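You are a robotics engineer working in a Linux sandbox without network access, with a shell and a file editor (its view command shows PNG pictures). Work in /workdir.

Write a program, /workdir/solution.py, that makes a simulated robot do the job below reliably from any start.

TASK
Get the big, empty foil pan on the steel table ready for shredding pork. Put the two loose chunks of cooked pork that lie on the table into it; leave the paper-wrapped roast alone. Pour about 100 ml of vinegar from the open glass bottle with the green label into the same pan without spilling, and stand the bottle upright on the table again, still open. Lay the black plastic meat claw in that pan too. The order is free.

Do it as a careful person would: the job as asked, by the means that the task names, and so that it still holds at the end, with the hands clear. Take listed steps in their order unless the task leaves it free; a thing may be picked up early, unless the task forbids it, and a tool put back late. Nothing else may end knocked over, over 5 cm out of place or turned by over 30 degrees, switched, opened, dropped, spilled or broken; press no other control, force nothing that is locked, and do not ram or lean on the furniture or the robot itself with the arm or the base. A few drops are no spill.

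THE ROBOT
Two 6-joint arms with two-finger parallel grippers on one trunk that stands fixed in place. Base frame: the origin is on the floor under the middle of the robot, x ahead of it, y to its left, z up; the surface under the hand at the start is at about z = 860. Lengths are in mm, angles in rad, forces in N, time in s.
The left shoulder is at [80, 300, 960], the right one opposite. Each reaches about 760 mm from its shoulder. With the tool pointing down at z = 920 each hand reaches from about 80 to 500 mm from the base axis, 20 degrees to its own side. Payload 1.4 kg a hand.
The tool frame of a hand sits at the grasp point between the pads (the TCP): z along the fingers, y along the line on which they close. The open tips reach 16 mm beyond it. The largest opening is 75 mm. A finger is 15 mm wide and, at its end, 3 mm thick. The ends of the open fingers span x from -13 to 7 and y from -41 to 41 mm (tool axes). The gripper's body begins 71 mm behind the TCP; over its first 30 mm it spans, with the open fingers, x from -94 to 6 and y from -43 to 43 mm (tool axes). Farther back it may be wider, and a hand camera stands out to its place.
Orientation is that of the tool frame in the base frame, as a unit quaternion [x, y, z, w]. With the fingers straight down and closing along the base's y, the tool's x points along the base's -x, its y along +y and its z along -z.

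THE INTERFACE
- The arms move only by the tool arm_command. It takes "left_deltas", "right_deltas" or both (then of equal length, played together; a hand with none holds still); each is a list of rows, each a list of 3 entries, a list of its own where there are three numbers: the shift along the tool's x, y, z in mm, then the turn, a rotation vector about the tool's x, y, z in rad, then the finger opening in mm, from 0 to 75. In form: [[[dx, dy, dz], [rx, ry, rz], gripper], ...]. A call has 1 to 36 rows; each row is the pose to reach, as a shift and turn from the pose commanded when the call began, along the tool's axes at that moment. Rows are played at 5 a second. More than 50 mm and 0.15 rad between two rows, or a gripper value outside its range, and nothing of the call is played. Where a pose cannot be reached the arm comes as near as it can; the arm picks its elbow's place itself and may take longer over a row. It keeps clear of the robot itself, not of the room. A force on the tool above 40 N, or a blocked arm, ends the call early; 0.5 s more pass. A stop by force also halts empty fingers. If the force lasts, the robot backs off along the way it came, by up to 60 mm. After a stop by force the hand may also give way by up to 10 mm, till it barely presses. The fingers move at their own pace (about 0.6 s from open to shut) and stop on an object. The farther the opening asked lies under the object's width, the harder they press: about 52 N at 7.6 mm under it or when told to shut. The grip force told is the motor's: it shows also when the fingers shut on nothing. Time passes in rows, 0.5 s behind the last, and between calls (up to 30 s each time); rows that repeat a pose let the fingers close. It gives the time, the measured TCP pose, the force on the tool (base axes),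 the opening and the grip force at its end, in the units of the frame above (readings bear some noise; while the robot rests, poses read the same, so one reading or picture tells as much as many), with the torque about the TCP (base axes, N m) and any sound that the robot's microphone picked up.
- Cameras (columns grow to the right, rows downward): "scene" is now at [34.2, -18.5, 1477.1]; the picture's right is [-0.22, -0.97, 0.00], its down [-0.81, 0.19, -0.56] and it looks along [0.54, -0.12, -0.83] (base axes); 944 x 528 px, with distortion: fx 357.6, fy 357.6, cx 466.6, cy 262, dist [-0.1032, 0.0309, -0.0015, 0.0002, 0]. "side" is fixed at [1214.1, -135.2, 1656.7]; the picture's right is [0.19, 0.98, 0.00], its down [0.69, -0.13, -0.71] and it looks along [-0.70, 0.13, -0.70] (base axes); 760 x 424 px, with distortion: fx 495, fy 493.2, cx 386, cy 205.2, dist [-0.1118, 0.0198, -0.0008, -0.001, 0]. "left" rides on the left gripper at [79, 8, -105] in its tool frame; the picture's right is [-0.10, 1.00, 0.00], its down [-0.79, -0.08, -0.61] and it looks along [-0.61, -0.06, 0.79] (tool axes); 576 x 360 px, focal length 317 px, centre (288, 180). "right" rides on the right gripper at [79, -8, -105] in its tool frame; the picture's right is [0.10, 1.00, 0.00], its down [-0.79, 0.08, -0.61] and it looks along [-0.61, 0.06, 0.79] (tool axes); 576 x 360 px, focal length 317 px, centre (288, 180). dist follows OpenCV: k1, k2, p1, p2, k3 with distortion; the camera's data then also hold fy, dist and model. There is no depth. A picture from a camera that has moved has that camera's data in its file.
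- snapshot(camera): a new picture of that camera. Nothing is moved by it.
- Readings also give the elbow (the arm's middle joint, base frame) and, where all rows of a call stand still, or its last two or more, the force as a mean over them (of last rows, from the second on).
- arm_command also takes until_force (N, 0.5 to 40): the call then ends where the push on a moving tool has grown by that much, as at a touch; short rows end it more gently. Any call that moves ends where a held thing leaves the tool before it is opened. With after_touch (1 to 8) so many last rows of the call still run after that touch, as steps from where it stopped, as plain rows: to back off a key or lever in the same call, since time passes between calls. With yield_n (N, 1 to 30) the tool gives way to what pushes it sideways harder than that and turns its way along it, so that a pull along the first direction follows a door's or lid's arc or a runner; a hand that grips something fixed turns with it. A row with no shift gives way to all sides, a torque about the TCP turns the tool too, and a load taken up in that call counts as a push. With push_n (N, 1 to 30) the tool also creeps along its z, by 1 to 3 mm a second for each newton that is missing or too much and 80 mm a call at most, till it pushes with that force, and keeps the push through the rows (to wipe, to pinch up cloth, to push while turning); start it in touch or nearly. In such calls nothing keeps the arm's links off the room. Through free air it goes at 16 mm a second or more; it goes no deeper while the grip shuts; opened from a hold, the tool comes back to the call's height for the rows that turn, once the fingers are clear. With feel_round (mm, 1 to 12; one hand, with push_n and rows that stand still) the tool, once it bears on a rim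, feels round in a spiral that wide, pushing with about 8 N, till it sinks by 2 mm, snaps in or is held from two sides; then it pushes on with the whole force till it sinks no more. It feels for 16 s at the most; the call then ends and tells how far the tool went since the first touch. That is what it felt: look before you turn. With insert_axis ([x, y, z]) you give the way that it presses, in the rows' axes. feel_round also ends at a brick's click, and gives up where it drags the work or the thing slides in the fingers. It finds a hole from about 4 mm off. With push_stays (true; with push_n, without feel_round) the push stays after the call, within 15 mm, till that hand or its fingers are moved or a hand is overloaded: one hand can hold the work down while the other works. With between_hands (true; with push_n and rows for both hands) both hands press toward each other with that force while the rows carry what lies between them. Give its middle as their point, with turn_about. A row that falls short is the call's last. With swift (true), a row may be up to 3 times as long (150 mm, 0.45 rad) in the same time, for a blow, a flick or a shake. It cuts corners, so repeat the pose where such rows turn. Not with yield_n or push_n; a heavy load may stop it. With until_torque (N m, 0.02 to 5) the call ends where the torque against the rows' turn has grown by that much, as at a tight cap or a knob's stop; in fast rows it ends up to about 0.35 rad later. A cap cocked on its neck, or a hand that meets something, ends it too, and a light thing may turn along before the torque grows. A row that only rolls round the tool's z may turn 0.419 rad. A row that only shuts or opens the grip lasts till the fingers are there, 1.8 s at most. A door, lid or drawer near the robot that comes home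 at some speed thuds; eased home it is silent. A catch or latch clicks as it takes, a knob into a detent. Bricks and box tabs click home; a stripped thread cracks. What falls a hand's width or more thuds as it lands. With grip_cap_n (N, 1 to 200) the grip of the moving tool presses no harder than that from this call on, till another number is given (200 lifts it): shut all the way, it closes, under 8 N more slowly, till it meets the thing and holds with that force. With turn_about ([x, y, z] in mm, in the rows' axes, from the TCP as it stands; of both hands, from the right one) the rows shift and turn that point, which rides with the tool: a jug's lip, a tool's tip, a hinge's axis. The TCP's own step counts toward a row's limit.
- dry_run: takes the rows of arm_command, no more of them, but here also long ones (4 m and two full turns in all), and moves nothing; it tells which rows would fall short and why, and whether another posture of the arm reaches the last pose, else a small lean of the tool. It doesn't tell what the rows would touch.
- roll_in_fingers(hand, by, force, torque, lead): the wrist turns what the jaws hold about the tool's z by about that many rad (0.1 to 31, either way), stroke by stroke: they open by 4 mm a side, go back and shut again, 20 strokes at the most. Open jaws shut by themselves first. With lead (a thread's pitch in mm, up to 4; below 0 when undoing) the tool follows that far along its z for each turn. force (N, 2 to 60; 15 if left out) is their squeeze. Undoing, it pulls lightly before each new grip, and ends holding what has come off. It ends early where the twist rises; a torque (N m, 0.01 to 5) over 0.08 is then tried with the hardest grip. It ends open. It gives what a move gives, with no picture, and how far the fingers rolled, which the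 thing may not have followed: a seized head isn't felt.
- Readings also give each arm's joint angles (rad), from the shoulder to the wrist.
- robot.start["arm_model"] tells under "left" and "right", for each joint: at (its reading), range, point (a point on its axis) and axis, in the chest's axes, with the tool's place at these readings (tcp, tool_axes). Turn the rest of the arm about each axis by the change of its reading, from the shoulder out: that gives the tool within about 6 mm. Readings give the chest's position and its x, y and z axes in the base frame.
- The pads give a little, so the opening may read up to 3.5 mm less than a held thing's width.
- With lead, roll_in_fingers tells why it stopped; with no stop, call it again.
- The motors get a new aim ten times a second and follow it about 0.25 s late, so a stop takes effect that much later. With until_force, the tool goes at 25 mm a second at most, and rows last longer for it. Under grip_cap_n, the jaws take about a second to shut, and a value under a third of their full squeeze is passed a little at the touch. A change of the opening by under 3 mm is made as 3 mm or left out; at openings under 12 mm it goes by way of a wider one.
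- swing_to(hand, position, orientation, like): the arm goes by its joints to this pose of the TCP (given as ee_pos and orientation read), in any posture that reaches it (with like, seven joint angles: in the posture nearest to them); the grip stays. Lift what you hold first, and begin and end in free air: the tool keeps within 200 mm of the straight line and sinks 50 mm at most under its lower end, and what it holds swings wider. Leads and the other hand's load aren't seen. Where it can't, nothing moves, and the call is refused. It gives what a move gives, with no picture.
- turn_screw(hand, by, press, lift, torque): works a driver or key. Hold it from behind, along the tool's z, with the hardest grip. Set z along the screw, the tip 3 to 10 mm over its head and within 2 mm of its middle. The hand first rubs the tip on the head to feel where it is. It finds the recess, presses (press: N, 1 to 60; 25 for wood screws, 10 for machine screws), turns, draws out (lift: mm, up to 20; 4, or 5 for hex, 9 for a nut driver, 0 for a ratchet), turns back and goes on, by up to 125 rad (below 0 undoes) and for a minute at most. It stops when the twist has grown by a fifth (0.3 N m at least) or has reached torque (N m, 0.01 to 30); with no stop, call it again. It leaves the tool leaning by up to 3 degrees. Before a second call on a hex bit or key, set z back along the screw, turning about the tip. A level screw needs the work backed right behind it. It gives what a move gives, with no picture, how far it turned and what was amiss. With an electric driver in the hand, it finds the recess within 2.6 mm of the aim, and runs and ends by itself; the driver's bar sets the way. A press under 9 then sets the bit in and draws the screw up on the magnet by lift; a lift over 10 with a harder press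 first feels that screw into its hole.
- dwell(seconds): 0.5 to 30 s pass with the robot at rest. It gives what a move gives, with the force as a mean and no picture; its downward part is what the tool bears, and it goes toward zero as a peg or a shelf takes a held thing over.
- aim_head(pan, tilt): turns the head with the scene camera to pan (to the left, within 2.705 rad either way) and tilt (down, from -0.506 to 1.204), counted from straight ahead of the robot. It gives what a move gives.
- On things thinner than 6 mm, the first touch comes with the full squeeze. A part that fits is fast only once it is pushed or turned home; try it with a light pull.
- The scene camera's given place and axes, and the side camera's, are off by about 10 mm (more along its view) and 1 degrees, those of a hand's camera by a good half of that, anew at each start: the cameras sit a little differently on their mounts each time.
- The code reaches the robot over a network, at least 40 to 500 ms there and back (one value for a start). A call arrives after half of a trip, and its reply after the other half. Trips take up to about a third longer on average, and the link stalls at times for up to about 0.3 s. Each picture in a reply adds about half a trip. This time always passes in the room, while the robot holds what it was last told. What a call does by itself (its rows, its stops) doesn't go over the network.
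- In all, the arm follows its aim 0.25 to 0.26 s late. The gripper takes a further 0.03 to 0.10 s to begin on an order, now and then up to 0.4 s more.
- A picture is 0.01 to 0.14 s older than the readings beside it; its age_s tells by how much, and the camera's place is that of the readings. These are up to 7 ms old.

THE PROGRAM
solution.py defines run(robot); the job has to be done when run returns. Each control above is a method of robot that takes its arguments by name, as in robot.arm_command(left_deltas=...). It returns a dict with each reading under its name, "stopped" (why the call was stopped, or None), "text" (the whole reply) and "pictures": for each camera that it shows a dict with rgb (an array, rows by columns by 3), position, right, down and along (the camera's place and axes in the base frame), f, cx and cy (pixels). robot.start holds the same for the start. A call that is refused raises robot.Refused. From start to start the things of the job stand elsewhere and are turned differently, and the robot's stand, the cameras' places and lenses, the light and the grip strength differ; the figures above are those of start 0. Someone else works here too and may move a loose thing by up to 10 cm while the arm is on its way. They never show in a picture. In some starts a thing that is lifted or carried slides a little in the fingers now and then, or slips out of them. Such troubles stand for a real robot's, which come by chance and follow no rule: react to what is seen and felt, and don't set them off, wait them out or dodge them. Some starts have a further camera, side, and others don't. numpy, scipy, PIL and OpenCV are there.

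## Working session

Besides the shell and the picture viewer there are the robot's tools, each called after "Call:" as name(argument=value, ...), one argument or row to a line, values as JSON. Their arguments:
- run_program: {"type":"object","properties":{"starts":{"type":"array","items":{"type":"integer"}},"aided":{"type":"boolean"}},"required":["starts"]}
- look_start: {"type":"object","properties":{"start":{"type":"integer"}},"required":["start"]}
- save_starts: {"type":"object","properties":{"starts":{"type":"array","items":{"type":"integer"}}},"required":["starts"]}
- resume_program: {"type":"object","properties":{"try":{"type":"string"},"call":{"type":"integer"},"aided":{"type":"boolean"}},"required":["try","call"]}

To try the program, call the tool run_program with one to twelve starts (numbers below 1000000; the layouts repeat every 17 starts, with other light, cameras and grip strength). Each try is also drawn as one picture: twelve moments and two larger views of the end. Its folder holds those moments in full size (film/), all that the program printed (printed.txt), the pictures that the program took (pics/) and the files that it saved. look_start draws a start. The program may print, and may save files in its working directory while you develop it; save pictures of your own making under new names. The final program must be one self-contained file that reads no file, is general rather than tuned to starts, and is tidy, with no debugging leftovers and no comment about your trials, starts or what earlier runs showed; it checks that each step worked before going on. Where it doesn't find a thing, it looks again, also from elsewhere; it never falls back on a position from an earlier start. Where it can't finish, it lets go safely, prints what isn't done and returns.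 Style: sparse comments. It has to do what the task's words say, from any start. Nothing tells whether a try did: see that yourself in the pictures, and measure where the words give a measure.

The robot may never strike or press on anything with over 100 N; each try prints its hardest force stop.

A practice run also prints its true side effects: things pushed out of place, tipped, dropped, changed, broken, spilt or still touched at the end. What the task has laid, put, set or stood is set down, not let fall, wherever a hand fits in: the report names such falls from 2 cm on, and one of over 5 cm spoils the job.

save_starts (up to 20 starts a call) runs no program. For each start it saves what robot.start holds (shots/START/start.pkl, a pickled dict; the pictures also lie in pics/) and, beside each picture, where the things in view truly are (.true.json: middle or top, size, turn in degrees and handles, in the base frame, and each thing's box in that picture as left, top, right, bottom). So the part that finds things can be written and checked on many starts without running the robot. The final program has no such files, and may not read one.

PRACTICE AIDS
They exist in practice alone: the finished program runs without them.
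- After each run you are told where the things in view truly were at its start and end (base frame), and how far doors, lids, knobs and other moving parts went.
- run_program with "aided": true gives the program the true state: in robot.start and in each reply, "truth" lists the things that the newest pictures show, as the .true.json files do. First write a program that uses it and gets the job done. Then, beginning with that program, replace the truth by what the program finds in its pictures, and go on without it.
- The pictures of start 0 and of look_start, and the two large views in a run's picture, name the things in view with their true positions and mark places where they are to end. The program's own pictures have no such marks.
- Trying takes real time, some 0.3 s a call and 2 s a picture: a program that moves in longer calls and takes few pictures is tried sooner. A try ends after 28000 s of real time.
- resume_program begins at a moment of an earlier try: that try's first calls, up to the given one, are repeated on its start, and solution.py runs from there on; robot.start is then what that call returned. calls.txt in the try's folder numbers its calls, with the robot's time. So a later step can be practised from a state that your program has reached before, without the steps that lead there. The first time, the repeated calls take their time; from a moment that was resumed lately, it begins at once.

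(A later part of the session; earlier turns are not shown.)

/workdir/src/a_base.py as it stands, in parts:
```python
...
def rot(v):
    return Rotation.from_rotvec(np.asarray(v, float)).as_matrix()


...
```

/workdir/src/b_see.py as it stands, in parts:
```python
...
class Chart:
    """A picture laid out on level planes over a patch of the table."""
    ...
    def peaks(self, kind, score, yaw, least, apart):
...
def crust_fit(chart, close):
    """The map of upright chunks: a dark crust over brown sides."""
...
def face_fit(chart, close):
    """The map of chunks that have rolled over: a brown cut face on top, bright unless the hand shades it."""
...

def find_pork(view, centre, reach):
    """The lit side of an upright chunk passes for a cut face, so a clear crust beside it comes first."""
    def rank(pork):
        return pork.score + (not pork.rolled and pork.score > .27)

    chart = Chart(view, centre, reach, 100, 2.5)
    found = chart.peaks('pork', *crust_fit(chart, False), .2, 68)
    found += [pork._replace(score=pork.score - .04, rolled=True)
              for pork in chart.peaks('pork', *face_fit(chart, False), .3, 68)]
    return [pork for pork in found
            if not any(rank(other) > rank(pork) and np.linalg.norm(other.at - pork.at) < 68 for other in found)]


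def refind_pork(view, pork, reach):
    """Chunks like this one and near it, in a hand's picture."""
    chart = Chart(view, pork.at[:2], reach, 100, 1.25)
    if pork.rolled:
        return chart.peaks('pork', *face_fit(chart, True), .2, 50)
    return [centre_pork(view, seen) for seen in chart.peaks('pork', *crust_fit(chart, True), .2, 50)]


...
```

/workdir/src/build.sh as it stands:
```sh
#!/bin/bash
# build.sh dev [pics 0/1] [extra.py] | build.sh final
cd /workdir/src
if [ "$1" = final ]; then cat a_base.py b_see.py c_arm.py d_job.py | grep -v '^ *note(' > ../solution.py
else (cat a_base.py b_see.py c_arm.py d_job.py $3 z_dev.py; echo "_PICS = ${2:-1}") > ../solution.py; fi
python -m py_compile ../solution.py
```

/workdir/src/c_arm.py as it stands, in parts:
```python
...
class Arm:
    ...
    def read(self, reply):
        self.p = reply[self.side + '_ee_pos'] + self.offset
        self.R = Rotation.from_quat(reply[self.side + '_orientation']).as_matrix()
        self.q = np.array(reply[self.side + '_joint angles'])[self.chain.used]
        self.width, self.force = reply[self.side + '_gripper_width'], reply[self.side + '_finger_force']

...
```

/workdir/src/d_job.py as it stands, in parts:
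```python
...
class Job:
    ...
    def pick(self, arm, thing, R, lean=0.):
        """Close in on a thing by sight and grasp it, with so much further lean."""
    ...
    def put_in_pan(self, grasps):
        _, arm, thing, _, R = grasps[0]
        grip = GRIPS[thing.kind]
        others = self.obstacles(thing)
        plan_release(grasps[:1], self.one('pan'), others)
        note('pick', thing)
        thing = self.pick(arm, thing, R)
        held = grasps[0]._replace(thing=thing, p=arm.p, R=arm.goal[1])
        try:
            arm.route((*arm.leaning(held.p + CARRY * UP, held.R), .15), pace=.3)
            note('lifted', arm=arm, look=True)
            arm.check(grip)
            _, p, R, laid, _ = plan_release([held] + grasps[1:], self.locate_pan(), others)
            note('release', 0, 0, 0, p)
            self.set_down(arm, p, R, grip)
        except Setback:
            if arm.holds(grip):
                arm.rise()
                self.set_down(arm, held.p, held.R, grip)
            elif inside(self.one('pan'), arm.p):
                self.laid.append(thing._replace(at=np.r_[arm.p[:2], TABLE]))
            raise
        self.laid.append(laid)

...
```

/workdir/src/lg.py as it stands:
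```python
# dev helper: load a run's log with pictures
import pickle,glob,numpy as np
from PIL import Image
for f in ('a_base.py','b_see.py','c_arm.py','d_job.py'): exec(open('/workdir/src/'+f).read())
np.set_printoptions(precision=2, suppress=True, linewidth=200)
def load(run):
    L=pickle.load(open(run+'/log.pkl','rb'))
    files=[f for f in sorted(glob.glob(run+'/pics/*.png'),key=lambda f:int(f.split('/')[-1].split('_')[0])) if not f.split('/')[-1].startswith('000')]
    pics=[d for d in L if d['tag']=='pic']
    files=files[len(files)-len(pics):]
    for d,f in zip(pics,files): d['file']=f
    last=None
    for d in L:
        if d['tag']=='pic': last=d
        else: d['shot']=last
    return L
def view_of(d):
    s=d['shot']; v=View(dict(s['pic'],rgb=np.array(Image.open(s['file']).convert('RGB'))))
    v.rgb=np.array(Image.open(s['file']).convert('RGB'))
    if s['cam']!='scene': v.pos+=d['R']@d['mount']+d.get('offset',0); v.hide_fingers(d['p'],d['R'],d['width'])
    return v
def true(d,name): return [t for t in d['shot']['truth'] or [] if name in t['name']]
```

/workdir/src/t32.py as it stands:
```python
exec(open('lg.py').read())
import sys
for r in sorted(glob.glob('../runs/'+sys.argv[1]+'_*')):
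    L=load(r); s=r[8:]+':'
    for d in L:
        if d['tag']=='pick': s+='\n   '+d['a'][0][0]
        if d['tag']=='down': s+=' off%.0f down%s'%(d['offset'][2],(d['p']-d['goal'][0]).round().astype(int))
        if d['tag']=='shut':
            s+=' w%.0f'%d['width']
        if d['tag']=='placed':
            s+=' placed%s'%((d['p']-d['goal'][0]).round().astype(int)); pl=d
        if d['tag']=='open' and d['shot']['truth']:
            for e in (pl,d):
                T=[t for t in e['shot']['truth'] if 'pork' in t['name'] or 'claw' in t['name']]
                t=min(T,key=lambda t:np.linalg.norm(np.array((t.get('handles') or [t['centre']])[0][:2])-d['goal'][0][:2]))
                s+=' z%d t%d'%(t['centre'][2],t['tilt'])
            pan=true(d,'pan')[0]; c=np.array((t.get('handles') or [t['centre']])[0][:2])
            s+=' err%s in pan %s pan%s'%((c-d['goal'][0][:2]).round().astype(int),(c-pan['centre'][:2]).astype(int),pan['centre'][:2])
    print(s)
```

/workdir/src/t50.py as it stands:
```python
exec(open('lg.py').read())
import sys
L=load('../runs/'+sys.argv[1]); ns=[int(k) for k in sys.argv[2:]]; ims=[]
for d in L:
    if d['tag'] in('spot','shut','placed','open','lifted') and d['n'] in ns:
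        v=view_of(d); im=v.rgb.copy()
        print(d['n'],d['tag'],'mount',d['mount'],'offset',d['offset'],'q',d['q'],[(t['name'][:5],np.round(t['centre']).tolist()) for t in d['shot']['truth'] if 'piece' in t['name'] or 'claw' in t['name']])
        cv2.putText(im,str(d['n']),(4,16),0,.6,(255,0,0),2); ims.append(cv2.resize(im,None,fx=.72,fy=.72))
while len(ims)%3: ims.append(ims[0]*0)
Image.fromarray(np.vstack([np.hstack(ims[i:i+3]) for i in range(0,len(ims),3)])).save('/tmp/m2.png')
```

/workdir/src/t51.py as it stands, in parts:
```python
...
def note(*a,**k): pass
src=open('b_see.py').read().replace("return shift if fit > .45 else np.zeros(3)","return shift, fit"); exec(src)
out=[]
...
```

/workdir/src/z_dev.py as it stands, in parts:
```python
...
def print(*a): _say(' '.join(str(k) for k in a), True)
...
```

```bash
cd /workdir/src && python - <<'E'
s=open('b_see.py').read()
a=s.index('def find_pork'); b=s.index('def refind_pork')
s=s[:a]+'''def find_pork(view, centre, reach):
    """A chunk's near side may pass for a top too, so of two close finds the farther one is favoured."""
    def rank(pork):
        return pork.score + .004 * np.linalg.norm((pork.at - view.pos)[:2]) - (pork.score < .26)

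    chart = Chart(view, centre, reach, 100, 2.5)
    found = chart.peaks('pork', *crust_fit(chart, False), .2, 68)
    found += [pork._replace(score=pork.score - .04, rolled=True)
              for pork in chart.peaks('pork', *face_fit(chart, False), .3, 68)]
    return [pork for pork in found
            if not any(rank(other) > rank(pork) and np.linalg.norm(other.at - pork.at) < 68 for other in found)]


'''+s[b:]
open('b_see.py','w').write(s)
E
python t45.py;  python t47.py
```

```text
(55.0, 'rolled', 'pan') 3 [0.5 0.5 0.5 0.5] flag 3 [(0.5, '021_start39 092', True), (0.5, '021_start39 128', True), (0.6, '022_start12 197', True)]
(55.0, 'rolled', 'table') 39 [0.32 0.34 0.4  0.46] flag 38 [(0.32, '023_start5 072', True), (0.32, '024_start5 223', True), (0.34, '024_start0 153', True), (0.36, '023_start0 092', False)]
(55.0, 'up', 'pan') 54 [0.28 0.35 0.41 0.45] flag 0 [(0.28, '025_start63 123', False), (0.33, '021_start63 089', False), (0.33, '021_start63 123', False), (0.36, '020_start46 117', False)]
(55.0, 'up', 'table') 102 [0.34 0.4  0.41 0.43] flag 0 [(0.34, '023_start12 185', False), (0.36, '024_start3 285', False), (0.37, '024_start3 232', False), (0.39, '020_start22 009', False)]
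(65.0, 'rolled', 'table') 11 [0.34 0.34 0.37 0.38] flag 5 [(0.34, '017_start0 035', False), (0.35, '017_start0 058', False), (0.37, '017_start5 036', False), (0.37, '017_start5 059', False)]
(65.0, 'up', 'pan') 67 [0.   0.28 0.34 0.37] flag 0 [(0, '025_start306 142', None), (0.26, '020_start11 084', False), (0.26, '020_start11 117', False), (0.27, '021_start63 123', False)]
(65.0, 'up', 'table') 120 [0.28 0.34 0.38 0.41] flag 2 [(0.28, '024_start0 094', False), (0.33, '015_start0 061', False), (0.33, '015_start0 087', False), (0.33, '017_start12 080', False)]
false [(0.28, '024_start0 041', [428.0, -228.0], False), (0.27, '023_start0 041', [435.0, -220.0], False)]
017_start0 035 [(65.0, [439.0, -246.0, 893.0], 90), (55.0, [432.0, -380.0, 887.0], 0)] [([442.0, -348.0], 0.42, False), ([460.0, -220.0], 0.34, False)]
017_start0 058 [(65.0, [439.0, -246.0, 893.0], 90), (55.0, [438.0, -393.0, 888.0], 90)] [([460.0, -222.0], 0.35, False), ([450.0, -355.0], 0.41, True)]
017_start5 036 [(65.0, [425.0, -179.0, 893.0], 90), (55.0, [432.0, -280.0, 887.0], 0)] [([438.0, -268.0], 0.44, False), ([432.0, -165.0], 0.37, False)]
017_start5 059 [(65.0, [425.0, -179.0, 893.0], 90), (55.0, [435.0, -276.0, 888.0], 90)] [([432.0, -165.0], 0.37, False), ([438.0, -258.0], 0.49, True)]
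017_start5 130 [(65.0, [524.0, -134.0, 871.0], 156), (55.0, [452.0, -274.0, 884.0], 174)] [([562.0, -110.0], 0.38, False), ([448.0, -255.0], 0.43, True)]
017_start5 151 [(65.0, [524.0, -134.0, 871.0], 156), (55.0, [447.0, -288.0, 888.0], 90)] [([562.0, -110.0], 0.38, False), ([442.0, -268.0], 0.49, True)]
021_start63 123 [(65.0, [445.0, -51.0, 889.0], 0), (55.0, [444.0, -160.0, 891.0], 0)] [([430.0, -162.0], 0.33, False), ([425.0, -50.0], 0.27, False)]
023_start0 041 [(65.0, [436.0, -260.0, 885.0], 0), (55.0, [442.0, -339.0, 888.0], 90)] [([435.0, -220.0], 0.27, False), ([452.0, -305.0], 0.46, True)]
023_start0 092 [(65.0, [429.0, -264.0, 885.0], 0), (55.0, [441.0, -190.0, 888.0], 90)] [([420.0, -230.0], 0.36, False)]
024_start0 041 [(65.0, [436.0, -260.0, 885.0], 0), (55.0, [434.0, -333.0, 888.0], 90)] [([428.0, -228.0], 0.28, False), ([442.0, -298.0], 0.46, True)]
024_start0 094 [(65.0, [436.0, -260.0, 885.0], 0), (55.0, [446.0, -345.0, 887.0], 0)] [([455.0, -315.0], 0.42, False), ([428.0, -225.0], 0.28, False)]
025_start306 142 [(65.0, [421.0, -65.0, 889.0], 0), (55.0, [482.0, -62.0, 899.0], 23)] [([505.0, -68.0], 0.4, False)]
025_start39 138 [(65.0, [620.0, 24.0, 898.0], 25), (55.0, [510.0, 139.0, 891.0], 0)] [([538.0, 152.0], 0.39, False), ([645.0, 28.0], 0.29, False)]
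025_start63 123 [(65.0, [467.0, -163.0, 889.0], 0), (55.0, [448.0, -57.0, 891.0], 0)] [([428.0, -160.0], 0.38, False), ([432.0, -58.0], 0.28, False)]
```

```bash
cd /workdir/runs && grep -E "survey|place|release|Setback|open|pick" 025_start39/notes.txt | cut -c1-200; cd ../src; python t32.py 025 | cut -c1-220; python t37.py 025 | cut -c1-200 | tail -40
```

```text
#8 t12 survey [pan(654,96 y-1 s0.59) pork(438,-155 y6 s0.43) pork(455,-280 y6 s0.43) claw(594,-165 y6 s0.42) bottle(576,387 y0 s0.84)]
#8 t12 place 31.649 [claw(521,86 y30 s0.42)]
#8 t12 pick claw(594,-165 y6 s0.42)
#27 t44 place 90.520 [claw(594,97 y25 s0.42) pork(498,146 y91 s0.43) pork(521,50 y-68 s0.43)]
#27 t44 release 0 0 0 [593.52  97.   886.28]
#34 t59 placed  | p[593.7  95.5 889.2] e[ 0.2 -1.5  1.9] r[ 0.  -0.5  0.1] w21.3 f16 load0.050
#36 t61 open  | p[597.6  99.2 894.9] e[4.1 2.2 7.6] r[ 1.  -2.1  0.2] w39.2 f0 load0.050
#41 t72 survey [pan(653,94 y0 s0.58) pork(438,-155 y6 s0.43) pork(455,-280 y6 s0.42) claw(654,114 y24 s0.35) bottle(576,387 y0 s0.85)]
#41 t72 place 21.780 [pork(581,58 y14 s0.42)]
#41 t72 pick pork(455,-280 y6 s0.42)
#57 t96 place 48.089 [pork(509,130 y89 s0.42) pork(581,46 y-5 s0.43)]
#57 t96 release 0 0 0 [509.19 129.94 905.51]
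#62 t109 placed  | p[508.6 132.4 907.3] e[-0.6  2.5  0.8] r[ 1.2 -0.   0.4] w54.6 f8 load0.050
#64 t112 open  | p[508. 133. 908.] e[-1.2  3.1  1.5] r[ 1.1 -0.   0.4] w72.5 f0 load0.050
#69 t124 survey [pan(653,94 y0 s0.57) pork(538,152 y72 s0.39) pork(438,-155 y6 s0.43) claw(654,114 y24 s0.35) bottle(576,387 y0 s0.85)]
#69 t124 place 24.165 [pork(581,46 y-5 s0.43)]
#69 t124 pick pork(438,-155 y6 s0.43)
Setback: the pork is not where it was
#82 t144 survey [pan(653,94 y0 s0.57) pork(538,152 y72 s0.39) pork(438,-155 y6 s0.43) claw(654,114 y24 s0.35) bottle(576,387 y0 s0.85)]
#82 t144 place 24.141 [pork(581,46 y-5 s0.43)]
#82 t144 pick pork(438,-155 y6 s0.43)
#101 t172 place 24.077 [pork(581,46 y-29 s0.43)]
#101 t172 release 0 0 0 [581.33  45.86 900.88]
#107 t183 placed  | p[582.6  46.4 901.1] e[ 1.3  0.5 -0.8] r[-0.2  0.2  0.1] w52.9 f11 load0.050
#109 t186 open  | p[583.6  45.7 901. ] e[ 2.3 -0.2 -0.9] r[-0.1  0.1 -0. ] w70.8 f0 load0.050
#114 t196 survey [pan(654,94 y0 s0.56) pork(538,152 y72 s0.39) claw(654,117 y24 s0.35) bottle(576,387 y0 s0.85)]
#116 t199 survey [pan(654,94 y0 s0.56) pork(540,148 y66 s0.40) pork(648,20 y-6 s0.28) claw(654,117 y24 s0.35) bottle(576,387 y0 s0.85)]
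#184 t340 survey [pan(653,94 y0 s0.48) pork(540,148 y66 s0.40) pork(648,20 y-6 s0.28) claw(654,117 y24 s0.35) bottle(579,387 y0 s0.88)]
025_start300:
   claw off6 down[-2  0  6] w21
   claw off10 down[0 0 9] w21 placed[5 2 5] z876 t2 z875 t0 err[6 5] in pan [-67   4] pan[630.0, -10.0]
   pork off10 down[0 0 1] w55 placed[0 0 2] z889 t1 z889 t0 err[14  4] in pan [-130  -46] pan[628.0, -11.0]
   pork off10 down[1 0 0] w54 placed[ 0 -1  5] z900 t21 z891 t0 err[4 5] in pan [-154   50] pan[628.0, -11.0]
025_start301:
   claw off4 down[1 0 4] w21 placed[2 1 4] z876 t1 z875 t0 err[ 3 -1] in pan [-58  -4] pan[626.0, -110.0]
   pork off4 down[ 1 -1  1] w54 placed[-1  1  3] z892 t2 z891 t0 err[3 2] in pan [-146  -36] pan[626.0, -110.0]
   pork off4 down[0 0 0] w57 placed[-1  1  6] z889 t2 z889 t0 err[ 0 20] in pan [-149   78] pan[626.0, -110.0]
025_start302:
   claw off1 down[2 1 8] w21 placed[3 2 3] z887 t13 z875 t0 err[16 -4] in pan [-44  10] pan[633.0, 93.0]
   pork off1 down[1 2 0] w54 placed[0 3 1] z897 t17 z891 t0 err[ 7 -5] in pan [-146   48] pan[628.0, 89.0]
   pork off1 down[ 1 -1  1] w57 placed[1 1 5] z897 t25 z889 t0 err[ 23 -17] in pan [-94 -48] pan[628.0, 89.0]
025_start303:
   claw off5 down[-2  0  5] w21 placed[4 2 5] z876 t1 z875 t0 err[1 0] in pan [-60  -8] pan[625.0, -10.0]
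   pork off5 down[2 0 2] w54 placed[0 1 5] z889 t0 z889 t0 err[17  5] in pan [-120  -41] pan[625.0, -10.0]
   pork off5 down[1 0 1] w54 placed[1 2 3] z895 t11 z891 t0 err[3 7] in pan [-149   57] pan[625.0, -10.0]
025_start304:
   claw off2 down[-2 -1  5] w21 placed[4 2 3] z876 t1 z875 t0 err[ 6 -2] in pan [-56 -27] pan[631.0, -10.0]
   pork off2 down[1 0 1] w55
   pork off2 down[1 0 0] w54 placed[0 0 4] z893 t4 z891 t0 err[6 3] in pan [-138  -59] pan[630.0, -10.0]
   pork off2 down[ 0 -2  0] w55 placed[ 0 -2  5] z893 t10 z889 t0 err[-1 25] in pan [-135   47] pan[630.0, -10.0]
025_start305:
   claw off-4 down[4 0 7] w21 placed[3 3 6] z876 t1 z875 t0 err[ 4 -9] in pan [-71  -3] pan[628.0, -9.0]
   pork off-4 down[1 0 0] w55 placed[ 2 -1  4] z889 t0 z889 t0 err[19 -6] in pan [-143  -36] pan[628.0, -9.0]
   pork off-4 down[ 0 -1  1] w54 placed[-2 -1  4] z894 t7 z891 t0 err[ 3 -9] in pan [-159   58] pan[627.0, -10.0]
025_start306:
   claw off-2 down[6 1 8] w21 placed[1 1 4] z880 t5 z875 t0 err[  4 -11] in pan [-51 -32] pan[630.0, -10.0]
   pork off-2 down[-1  1 -3] w57
   pork off-2 down[1 0 2] w54 placed[3 2 6] z900 t22 z899 t23 err[ 5 -8] in pan [-136  -51] pan[618.0, -11.0]
025_start307:
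   claw off-3 down[4 1 6] w21 placed[2 0 4] z876 t2 z875 t0 err[  6 -13] in pan [-56 -27] pan[629.0, -10.0]
   pork
   pork off-3 down[-1 -1  1] w55
   pork off-3 down[-1 -1 -1] w60 placed[ 1  1 11] z894 t14 z889 t0 err[ 6 18] in pan [-153   63] pan[629.0, -10.0]
   pork off-3 down[-1  0  1] w54 placed[0 1 3] z893 t4 z891 t0 err[4 6] in pan [-154  -56] pan[628.0, -10.0]
025_start308:
   claw off-6 down[5 1 6] w22 placed[3 1 4] z875 t0 z875 t0 err[  5 -15] in pan [-68  -6] pan[630.0, -10.0]
   pork off-6 down[ 1 -1  1] w54 placed[ 0 -1  4] z889 t1 z889 t0 err[20 -6] in pan [-136  -33] pan[629.0, -10.0]
   pork off-6 down[0 0 0] w55 placed[-2 -1  3] z895 t10 z891 t0 err[3 0] in pan [-168   69] pan[630.0, -10.0]
025_start309:
   claw
   claw
   pork off5 down[ -9  -2 -15] w52 placed[2 2 7] z892 t7 z889 t0 err[ 22 -33] in pan [-133  -62] pan[629.0, -11.0]
   pork
   pork
   claw off3 down[3 1 3] w21
   claw off4 down[2 0 2] w21 placed[1 0 0] z880 t5 z875 t0 err[ 3 -8] in pan [-34   1] pan[629.0, -11.0]
   pork off4 down[1 0 0] w54 placed[-2  0 -3] z897 t17 z891 t0 err[-3 24] in pan [-161   90] pan[629.0, -11.0]
025_start39:
   claw off3 down[-2 -1  6] w21 placed[ 0 -2  2] z884 t9 z875 t0 err[ 6 -2] in pan [-30   5] pan[630.0, 90.0]
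   pork off3 down[ 0  1 -1] w55 placed[-1  2  1] z902 t20 z891 t0 err[ 2 10] in pan [-118   51] pan[629.0, 89.0]
   pork
   pork off3 down[-4 -3 -9] w54 placed[ 1  1 -1] z901 t26 z898 t25 err[ 39 -22] in pan [ -9 -65] pan[629.0, 89.0]
025_start63:
   claw off2 down[ 0 -1  2] w21 placed[1 0 3] z876 t1 z875 t0 err[ 2 -3] in pan [-54 -17] pan[628.0, -110.0]
   pork off2 down[-1  0  0] w55 placed[-3  1  4] z889 t1 z889 t0 err[17 -2] in pan [-161  -53] pan[628.0, -110.0]
   pork off2 down[-1 -1 -2] w54 placed[-2 -1  4] z893 t4 z891 t0 err[-2  7] in pan [-180   53] pan[628.0, -110.0]
025_start300   claw lean19 c[-2 -4 13] | l plan 0 t 0 c[-2 -4 15] w21 | p plan 0 t 2 c[ 1 -3 16] w21 ez  5 cam h123 room36 dist563 open t0
025_start300   pork lean18 c[-13   0  11] | l plan 1 t 0 c[-13   0  11] w55 | p plan 0 t 1 c[-12   3  10] w53 ez  2 cam h92 room23 dist469 open t0
025_start300   pork lean18 c[2 1 2] | l plan 1 t 4 c[2 0 3] w54 | p plan15 t21 c[-1  3  7] w53 ez  5 cam h86 room13 dist513 open t0
025_start301   claw lean12 c[-4 -1 10] | l plan11 t11 c[-3 -2 10] w21 | p plan 1 t 1 c[-3 -1 10] w21 ez  4 cam h112 room29 dist522 open t0
025_start301   pork lean12 c[-4 -1  3] | l plan 0 t 2 c[-4 -2  4] w54 | p plan 0 t 2 c[-4  1  3] w54 ez  3 cam h107 room46 dist424 open t0
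025_start301   pork lean18 c[-15  -2  12] | l plan 1 t 1 c[-15  -3  13] w57 | p plan 0 t 2 c[-15  -1  15] w56 ez  6 cam h96 room32 dist468 open t0
025_start302   claw lean27 c[-9 -1 12] | l plan 0 t 0 c[-10  -1  12] w21 | p plan13 t13 c[-12  -5  14] w21 ez  3 cam h113 room14 dist643 open t0
025_start302   pork lean25 c[6 0 4] | l plan 1 t 0 c[6 1 4] w54 | p plan22 t17 c[13  4  3] w54 ez  1 cam h62 room-36 dist595 open t0
025_start302   pork lean25 c[-12  -4  15] | l plan 0 t 5 c[-13  -4  18] w54 | p plan21 t25 c[-19  -5  21] w54 ez  5 cam h102 room44 dist562 open t0
025_start303   claw lean19 c[-5 -2  9] | l plan 3 t 3 c[-4 -3 10] w21 | p plan 1 t 1 c[-1 -3 11] w21 ez  5 cam h113 room27 dist564 open t0
025_start303   pork lean18 c[-15  -1  13] | l plan 0 t 0 c[-14   0  14] w54 | p plan 0 t 0 c[-13   1  15] w54 ez  5 cam h96 room32 dist476 open t0
025_start303   pork lean18 c[-3  0  6] | l plan 1 t 3 c[-2  0  7] w54 | p plan 8 t11 c[-2  3  9] w54 ez  3 cam h89 room17 dist522 open t0
025_start304   claw lean19 c[-6 -1 10] | l plan 4 t 4 c[-4 -2 10] w21 | p plan 1 t 1 c[-5 -2  9] w21 ez  3 cam h111 room23 dist561 open t0
025_start304   pork lean18 c[-6  1  4] | l plan 1 t 5 c[-5 -1  4] w53 | p plan 0 t 4 c[-5  5  4] w53 ez  4 cam h96 room32 dist465 open t0
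025_start304   pork lean18 c[-22   1  13] | l plan 1 t 4 c[-20   2  14] w53 | p plan 7 t10 c[-22  -2  17] w53 ez  5 cam h93 room26 dist520 open t0
025_start305   claw lean18 c[-6 -3  9] | l plan 7 t 6 c[-6 -4 12] w21 | p plan 1 t 1 c[-14  -3  12] w21 ez  6 cam h117 room30 dist563 open t0
025_start305   pork lean18 c[-13  -2  11] | l plan 1 t 0 c[-13  -2  12] w55 | p plan 1 t 0 c[-13  -8  12] w54 ez  4 cam h93 room26 dist467 open t0
025_start305   pork lean18 c[1 4 5] | l plan 0 t 1 c[2 4 5] w54 | p plan 7 t 7 c[10 -2  5] w54 ez  4 cam h90 room19 dist522 open t0
025_start306   claw lean13 c[-5 -2  7] | l plan10 t10 c[-4 -3 10] w21 | p plan 7 t 5 c[-14  -3  11] w21 ez  4 cam h120 room31 dist565 open t0
025_start306   pork lean12 c[2 3 5] | l plan 0 t 0 c[3 3 6] w54 | p plan 7 t22 c[ -1 -10   6] w53 ez  6 cam h103 room46 dist471 open t23
025_start307   claw lean19 c[-8 -2 10] | l plan 7 t 7 c[-8 -2 12] w21 | p plan 0 t 2 c[-13  -1  11] w21 ez  4 cam h112 room26 dist562 open t0
025_start307   pork lean18 c[-18   0  11] | l plan 1 t 9 c[-14   0  15] w54 | p plan 8 t14 c[-9 -2 18] w54 ez 11 cam h97 room34 dist515 open t0
025_start307   pork lean18 c[-6  2  4] | l plan 0 t 5 c[-6  1  4] w54 | p plan 0 t 4 c[-5 -4  5] w54 ez  3 cam h95 room29 dist452 open t0
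025_start308   claw lean18 c[-12  -2   9] | l plan 7 t 7 c[-10  -3  11] w22 | p plan 1 t 0 c[-17  -2   9] w21 ez  4 cam h114 room24 dist566 open t0
025_start308   pork lean18 c[-15  -3  13] | l plan 0 t 0 c[-14  -2  13] w54 | p plan 0 t 1 c[-16  -6  14] w54 ez  4 cam h94 room28 dist472 open t0
025_start308   pork lean18 c[-5  3  5] | l plan 1 t 4 c[-4  2  6] w53 | p plan 8 t10 c[ 3 -1  6] w53 ez  3 cam h90 room19 dist520 open t0
025_start309   pork lean14 c[-49   1   5] | l plan 3 t 3 c[-49   1   6] w52 | p plan 5 t 7 c[-41   0   7] w52 ez  7 cam h84 room9 dist474 open t0
025_start309   claw lean20 c[-16  -1  11] | l plan 5 t 5 c[-14  -2  10] w21 | p plan 5 t 5 c[-9 -3  9] w21 ez -0 cam h119 room25 dist593 open t0
025_start309   pork lean12 c[-11  -3   8] | l plan 1 t 1 c[-10  -3   9] w54 | p plan14 t17 c[-22   5  10] w53 ez -3 cam h92 room23 dist527 open t0
025_start39    claw lean27 c[-5 -2 10] | l plan 0 t 0 c[-5 -1 11] w21 | p plan13 t 9 c[-5 -5 12] w21 ez  2 cam h110 room9 dist648 open t0
025_start39    pork lean25 c[-2  1  6] | l plan 1 t 1 c[-2  0  7] w55 | p plan22 t20 c[-1  3  7] w55 ez  1 cam h51 room-57 dist609 open t0
025_start39    pork lean24 c[-36   1  18] | l plan 2 t 7 c[-35   2  20] w53 | p plan22 t26 c[-35  -4  22] w53 ez -1 cam h59 room-41 dist610 open t25
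025_start63    claw lean12 c[-4 -1  8] | l plan11 t11 c[-4 -1  8] w21 | p plan 1 t 1 c[-5  0  9] w21 ez  3 cam h107 room24 dist524 open t0
025_start63    pork lean12 c[-19   0  10] | l plan 1 t 3 c[-19  -1  11] w53 | p plan 0 t 1 c[-19   0  11] w53 ez  4 cam h108 room50 dist393 open t0
025_start63    pork lean12 c[-7  0  2] | l plan 0 t 3 c[-7 -2  3] w54 | p plan 1 t 4 c[-8  1  2] w54 ez  4 cam h106 room45 dist436 open t0
```

```bash
cd /workdir/runs && grep -E "spot|down|shut|Setback" 025_start39/notes.txt | sed -n 11,24p | cut -c1-200; cd ../src; python t50.py 025_start39 71 76 84 88 92 97 99 107 $(grep -E "spot|shut" ../runs/025_start39/notes.txt | sed -n 9,16p | cut -d' ' -f1 | tr -d '#') | cut -c1-220
```

```text
#71 t130 spot pork(438,-155 y6 s0.43) [pork(418,-165 y13 s0.40)] | p[ 392.2 -166.4 1002.2] e[-2.8 -2.7 -0.8] r[-0.1  0.4 -0.5] w72.5 f0 load0.000
#74 t133 spot pork(418,-165 y13 s0.43) [pork(408,-166 y3 s0.24)] | p[ 397.3 -175.8  942.9] e[-0.2 -0.4 -0.1] r[-0.1 -0.2 -0.1] w72.5 f0 load0.000
#78 t137 spot pork(408,-166 y3 s0.43) [] | p[ 385.4 -173.4  942.7] e[-0.8 -0.3 -0.3] r[ 0.1 -0.2  0.1] w72.5 f0 load0.000
Setback: the pork is not where it was
#84 t150 spot pork(438,-155 y6 s0.43) [pork(418,-165 y6 s0.40)] | p[ 393.2 -165.4 1002.4] e[-1.8 -1.7 -0.6] r[-0.1  0.5 -0.6] w72.5 f0 load0.000
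#87 t153 spot pork(418,-165 y6 s0.43) [pork(416,-166 y8 s0.23)] | p[ 396.1 -173.2  942.5] e[ 0.1  0.  -0.5] r[-0.3  0.1  0.3] w72.5 f0 load0.000
#89 t155 spot pork(416,-166 y8 s0.43) [pork(409,-166 y4 s0.22)] | p[ 395.5 -175.   941.8] e[ 0.9  0.  -1.2] r[-0.2  0.3 -0. ] w72.5 f0 load0.000
#95 t162 down  | p[ 405.2 -169.2  884. ] e[-3.5 -3.  -9. ] r[-1.2  1.4 -0.4] w72.5 f0 load0.000
#97 t166 shut  | p[ 406.4 -171.6  888.2] e[-2.3 -5.4 -4.8] r[-1.2  0.6  0. ] w54.0 f9 load0.000
#138 t229 bottle shut  | p[563.4 377.9 951.8] e[2.5 0.3 1.7] r[ 0.2 -0.3 -0.2] w64.4 f53 load0.000
71 spot mount [-6.93  3.36  6.67] offset [0.   0.   3.02] q [0.35 0.09 1.67 0.95 1.57 0.28] [('piece', [436.0, -160.0, 885.0]), ('piece', [510.0, 139.0, 891.0]), ('meat ', [644.0, 115.0, 875.0])]
74 spot mount [-6.93  3.36  6.67] offset [0.   0.   3.02] q [0.3  0.11 1.88 0.71 1.5  0.13] [('piece', [436.0, -160.0, 885.0]), ('piece', [510.0, 139.0, 891.0]), ('meat ', [644.0, 115.0, 875.0])]
78 spot mount [-6.93  3.36  6.67] offset [0.   0.   3.02] q [0.34 0.07 1.94 0.7  1.58 0.32] [('piece', [436.0, -160.0, 885.0]), ('piece', [510.0, 139.0, 891.0]), ('meat ', [644.0, 115.0, 875.0])]
84 spot mount [-6.93  3.36  6.67] offset [0.   0.   3.02] q [0.35 0.1  1.66 0.95 1.57 0.28] [('piece', [436.0, -160.0, 885.0]), ('piece', [510.0, 139.0, 891.0]), ('meat ', [644.0, 115.0, 875.0])]
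87 spot mount [-6.93  3.36  6.67] offset [0.   0.   3.02] q [0.32 0.11 1.89 0.71 1.55 0.24] [('piece', [436.0, -160.0, 885.0]), ('piece', [510.0, 139.0, 891.0]), ('meat ', [644.0, 115.0, 875.0])]
89 spot mount [-6.93  3.36  6.67] offset [0.   0.   3.02] q [0.32 0.11 1.89 0.71 1.53 0.2 ] [('piece', [436.0, -160.0, 885.0]), ('piece', [510.0, 139.0, 891.0]), ('meat ', [644.0, 115.0, 875.0])]
97 shut mount [-6.93  3.36  6.67] offset [0.   0.   3.02] q [0.33 0.22 1.99 0.52 1.58 0.28] [('piece', [446.0, -168.0, 886.0]), ('piece', [510.0, 139.0, 891.0]), ('meat ', [644.0, 115.0, 875.0])]
99 lifted mount [-6.93  3.36  6.67] offset [0.   0.   3.02] q [0.32 0.14 1.57 1.04 1.58 0.27] [('piece', [439.0, -174.0, 1006.0]), ('piece', [510.0, 139.0, 891.0]), ('meat ', [644.0, 115.0, 875.0])]
107 placed mount [-6.93  3.36  6.67] offset [0.   0.   3.02] q [0.61 0.99 0.83 0.66 1.9  1.08] [('piece', [618.0, 25.0, 901.0]), ('piece', [510.0, 139.0, 891.0]), ('meat ', [644.0, 116.0, 875.0])]
```

View /tmp/m2.png

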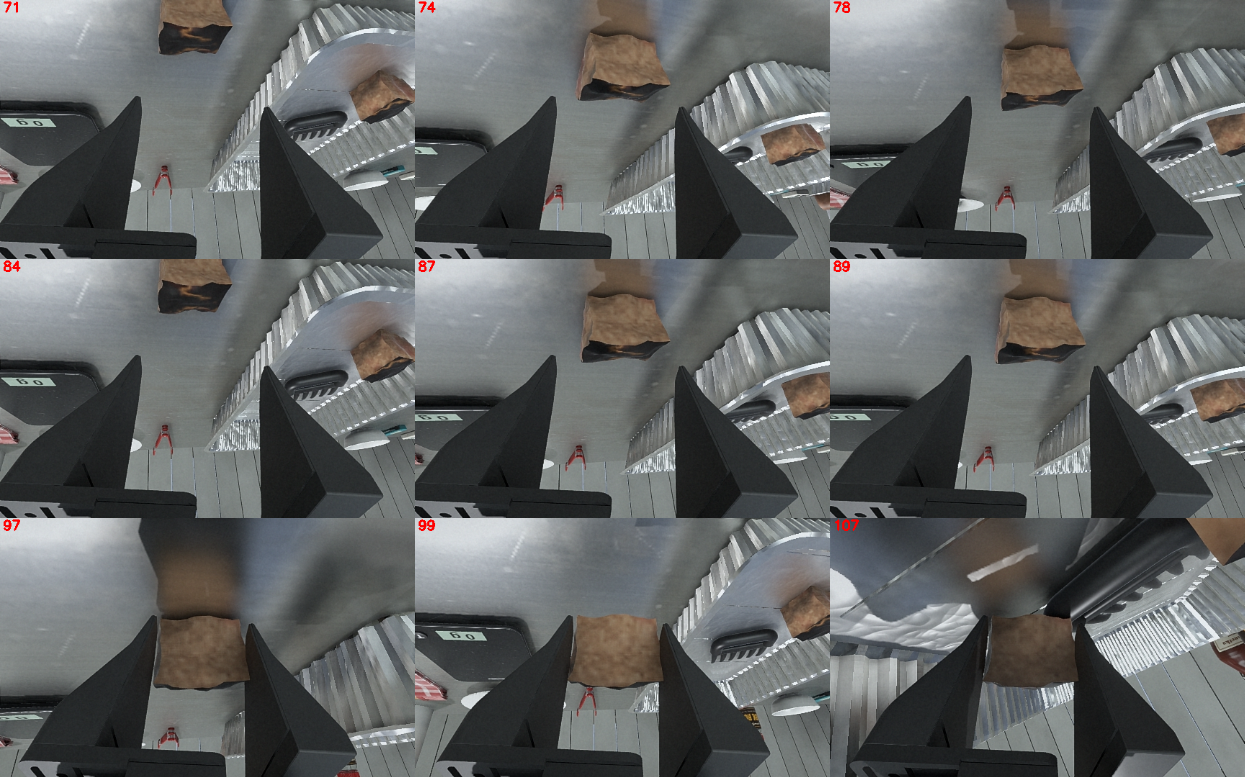

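```bash
cd /workdir/src && python - <<'E'
s=open('d_job.py').read()
s=s.replace('''        note('pick', thing)
        thing = self.pick(arm, thing, R)
''','''        note('pick', thing)
        lean = max(0, -np.degrees(np.arcsin(R[2, 0])) - 13)  # From any lower, the camera would hardly see the top.
        thing = self.pick(arm, thing, R @ rot([0, np.radians(lean), 0]), lean)
''')
open('d_job.py','w').write(s)
E
./build.sh dev 1; python -c "print([(n,n%17) for n in (311,315,319,328,332,336,318,335,320,321)])"
```

```text
[(311, 5), (315, 9), (319, 13), (328, 5), (332, 9), (336, 13), (318, 12), (335, 12), (320, 14), (321, 15)]
```

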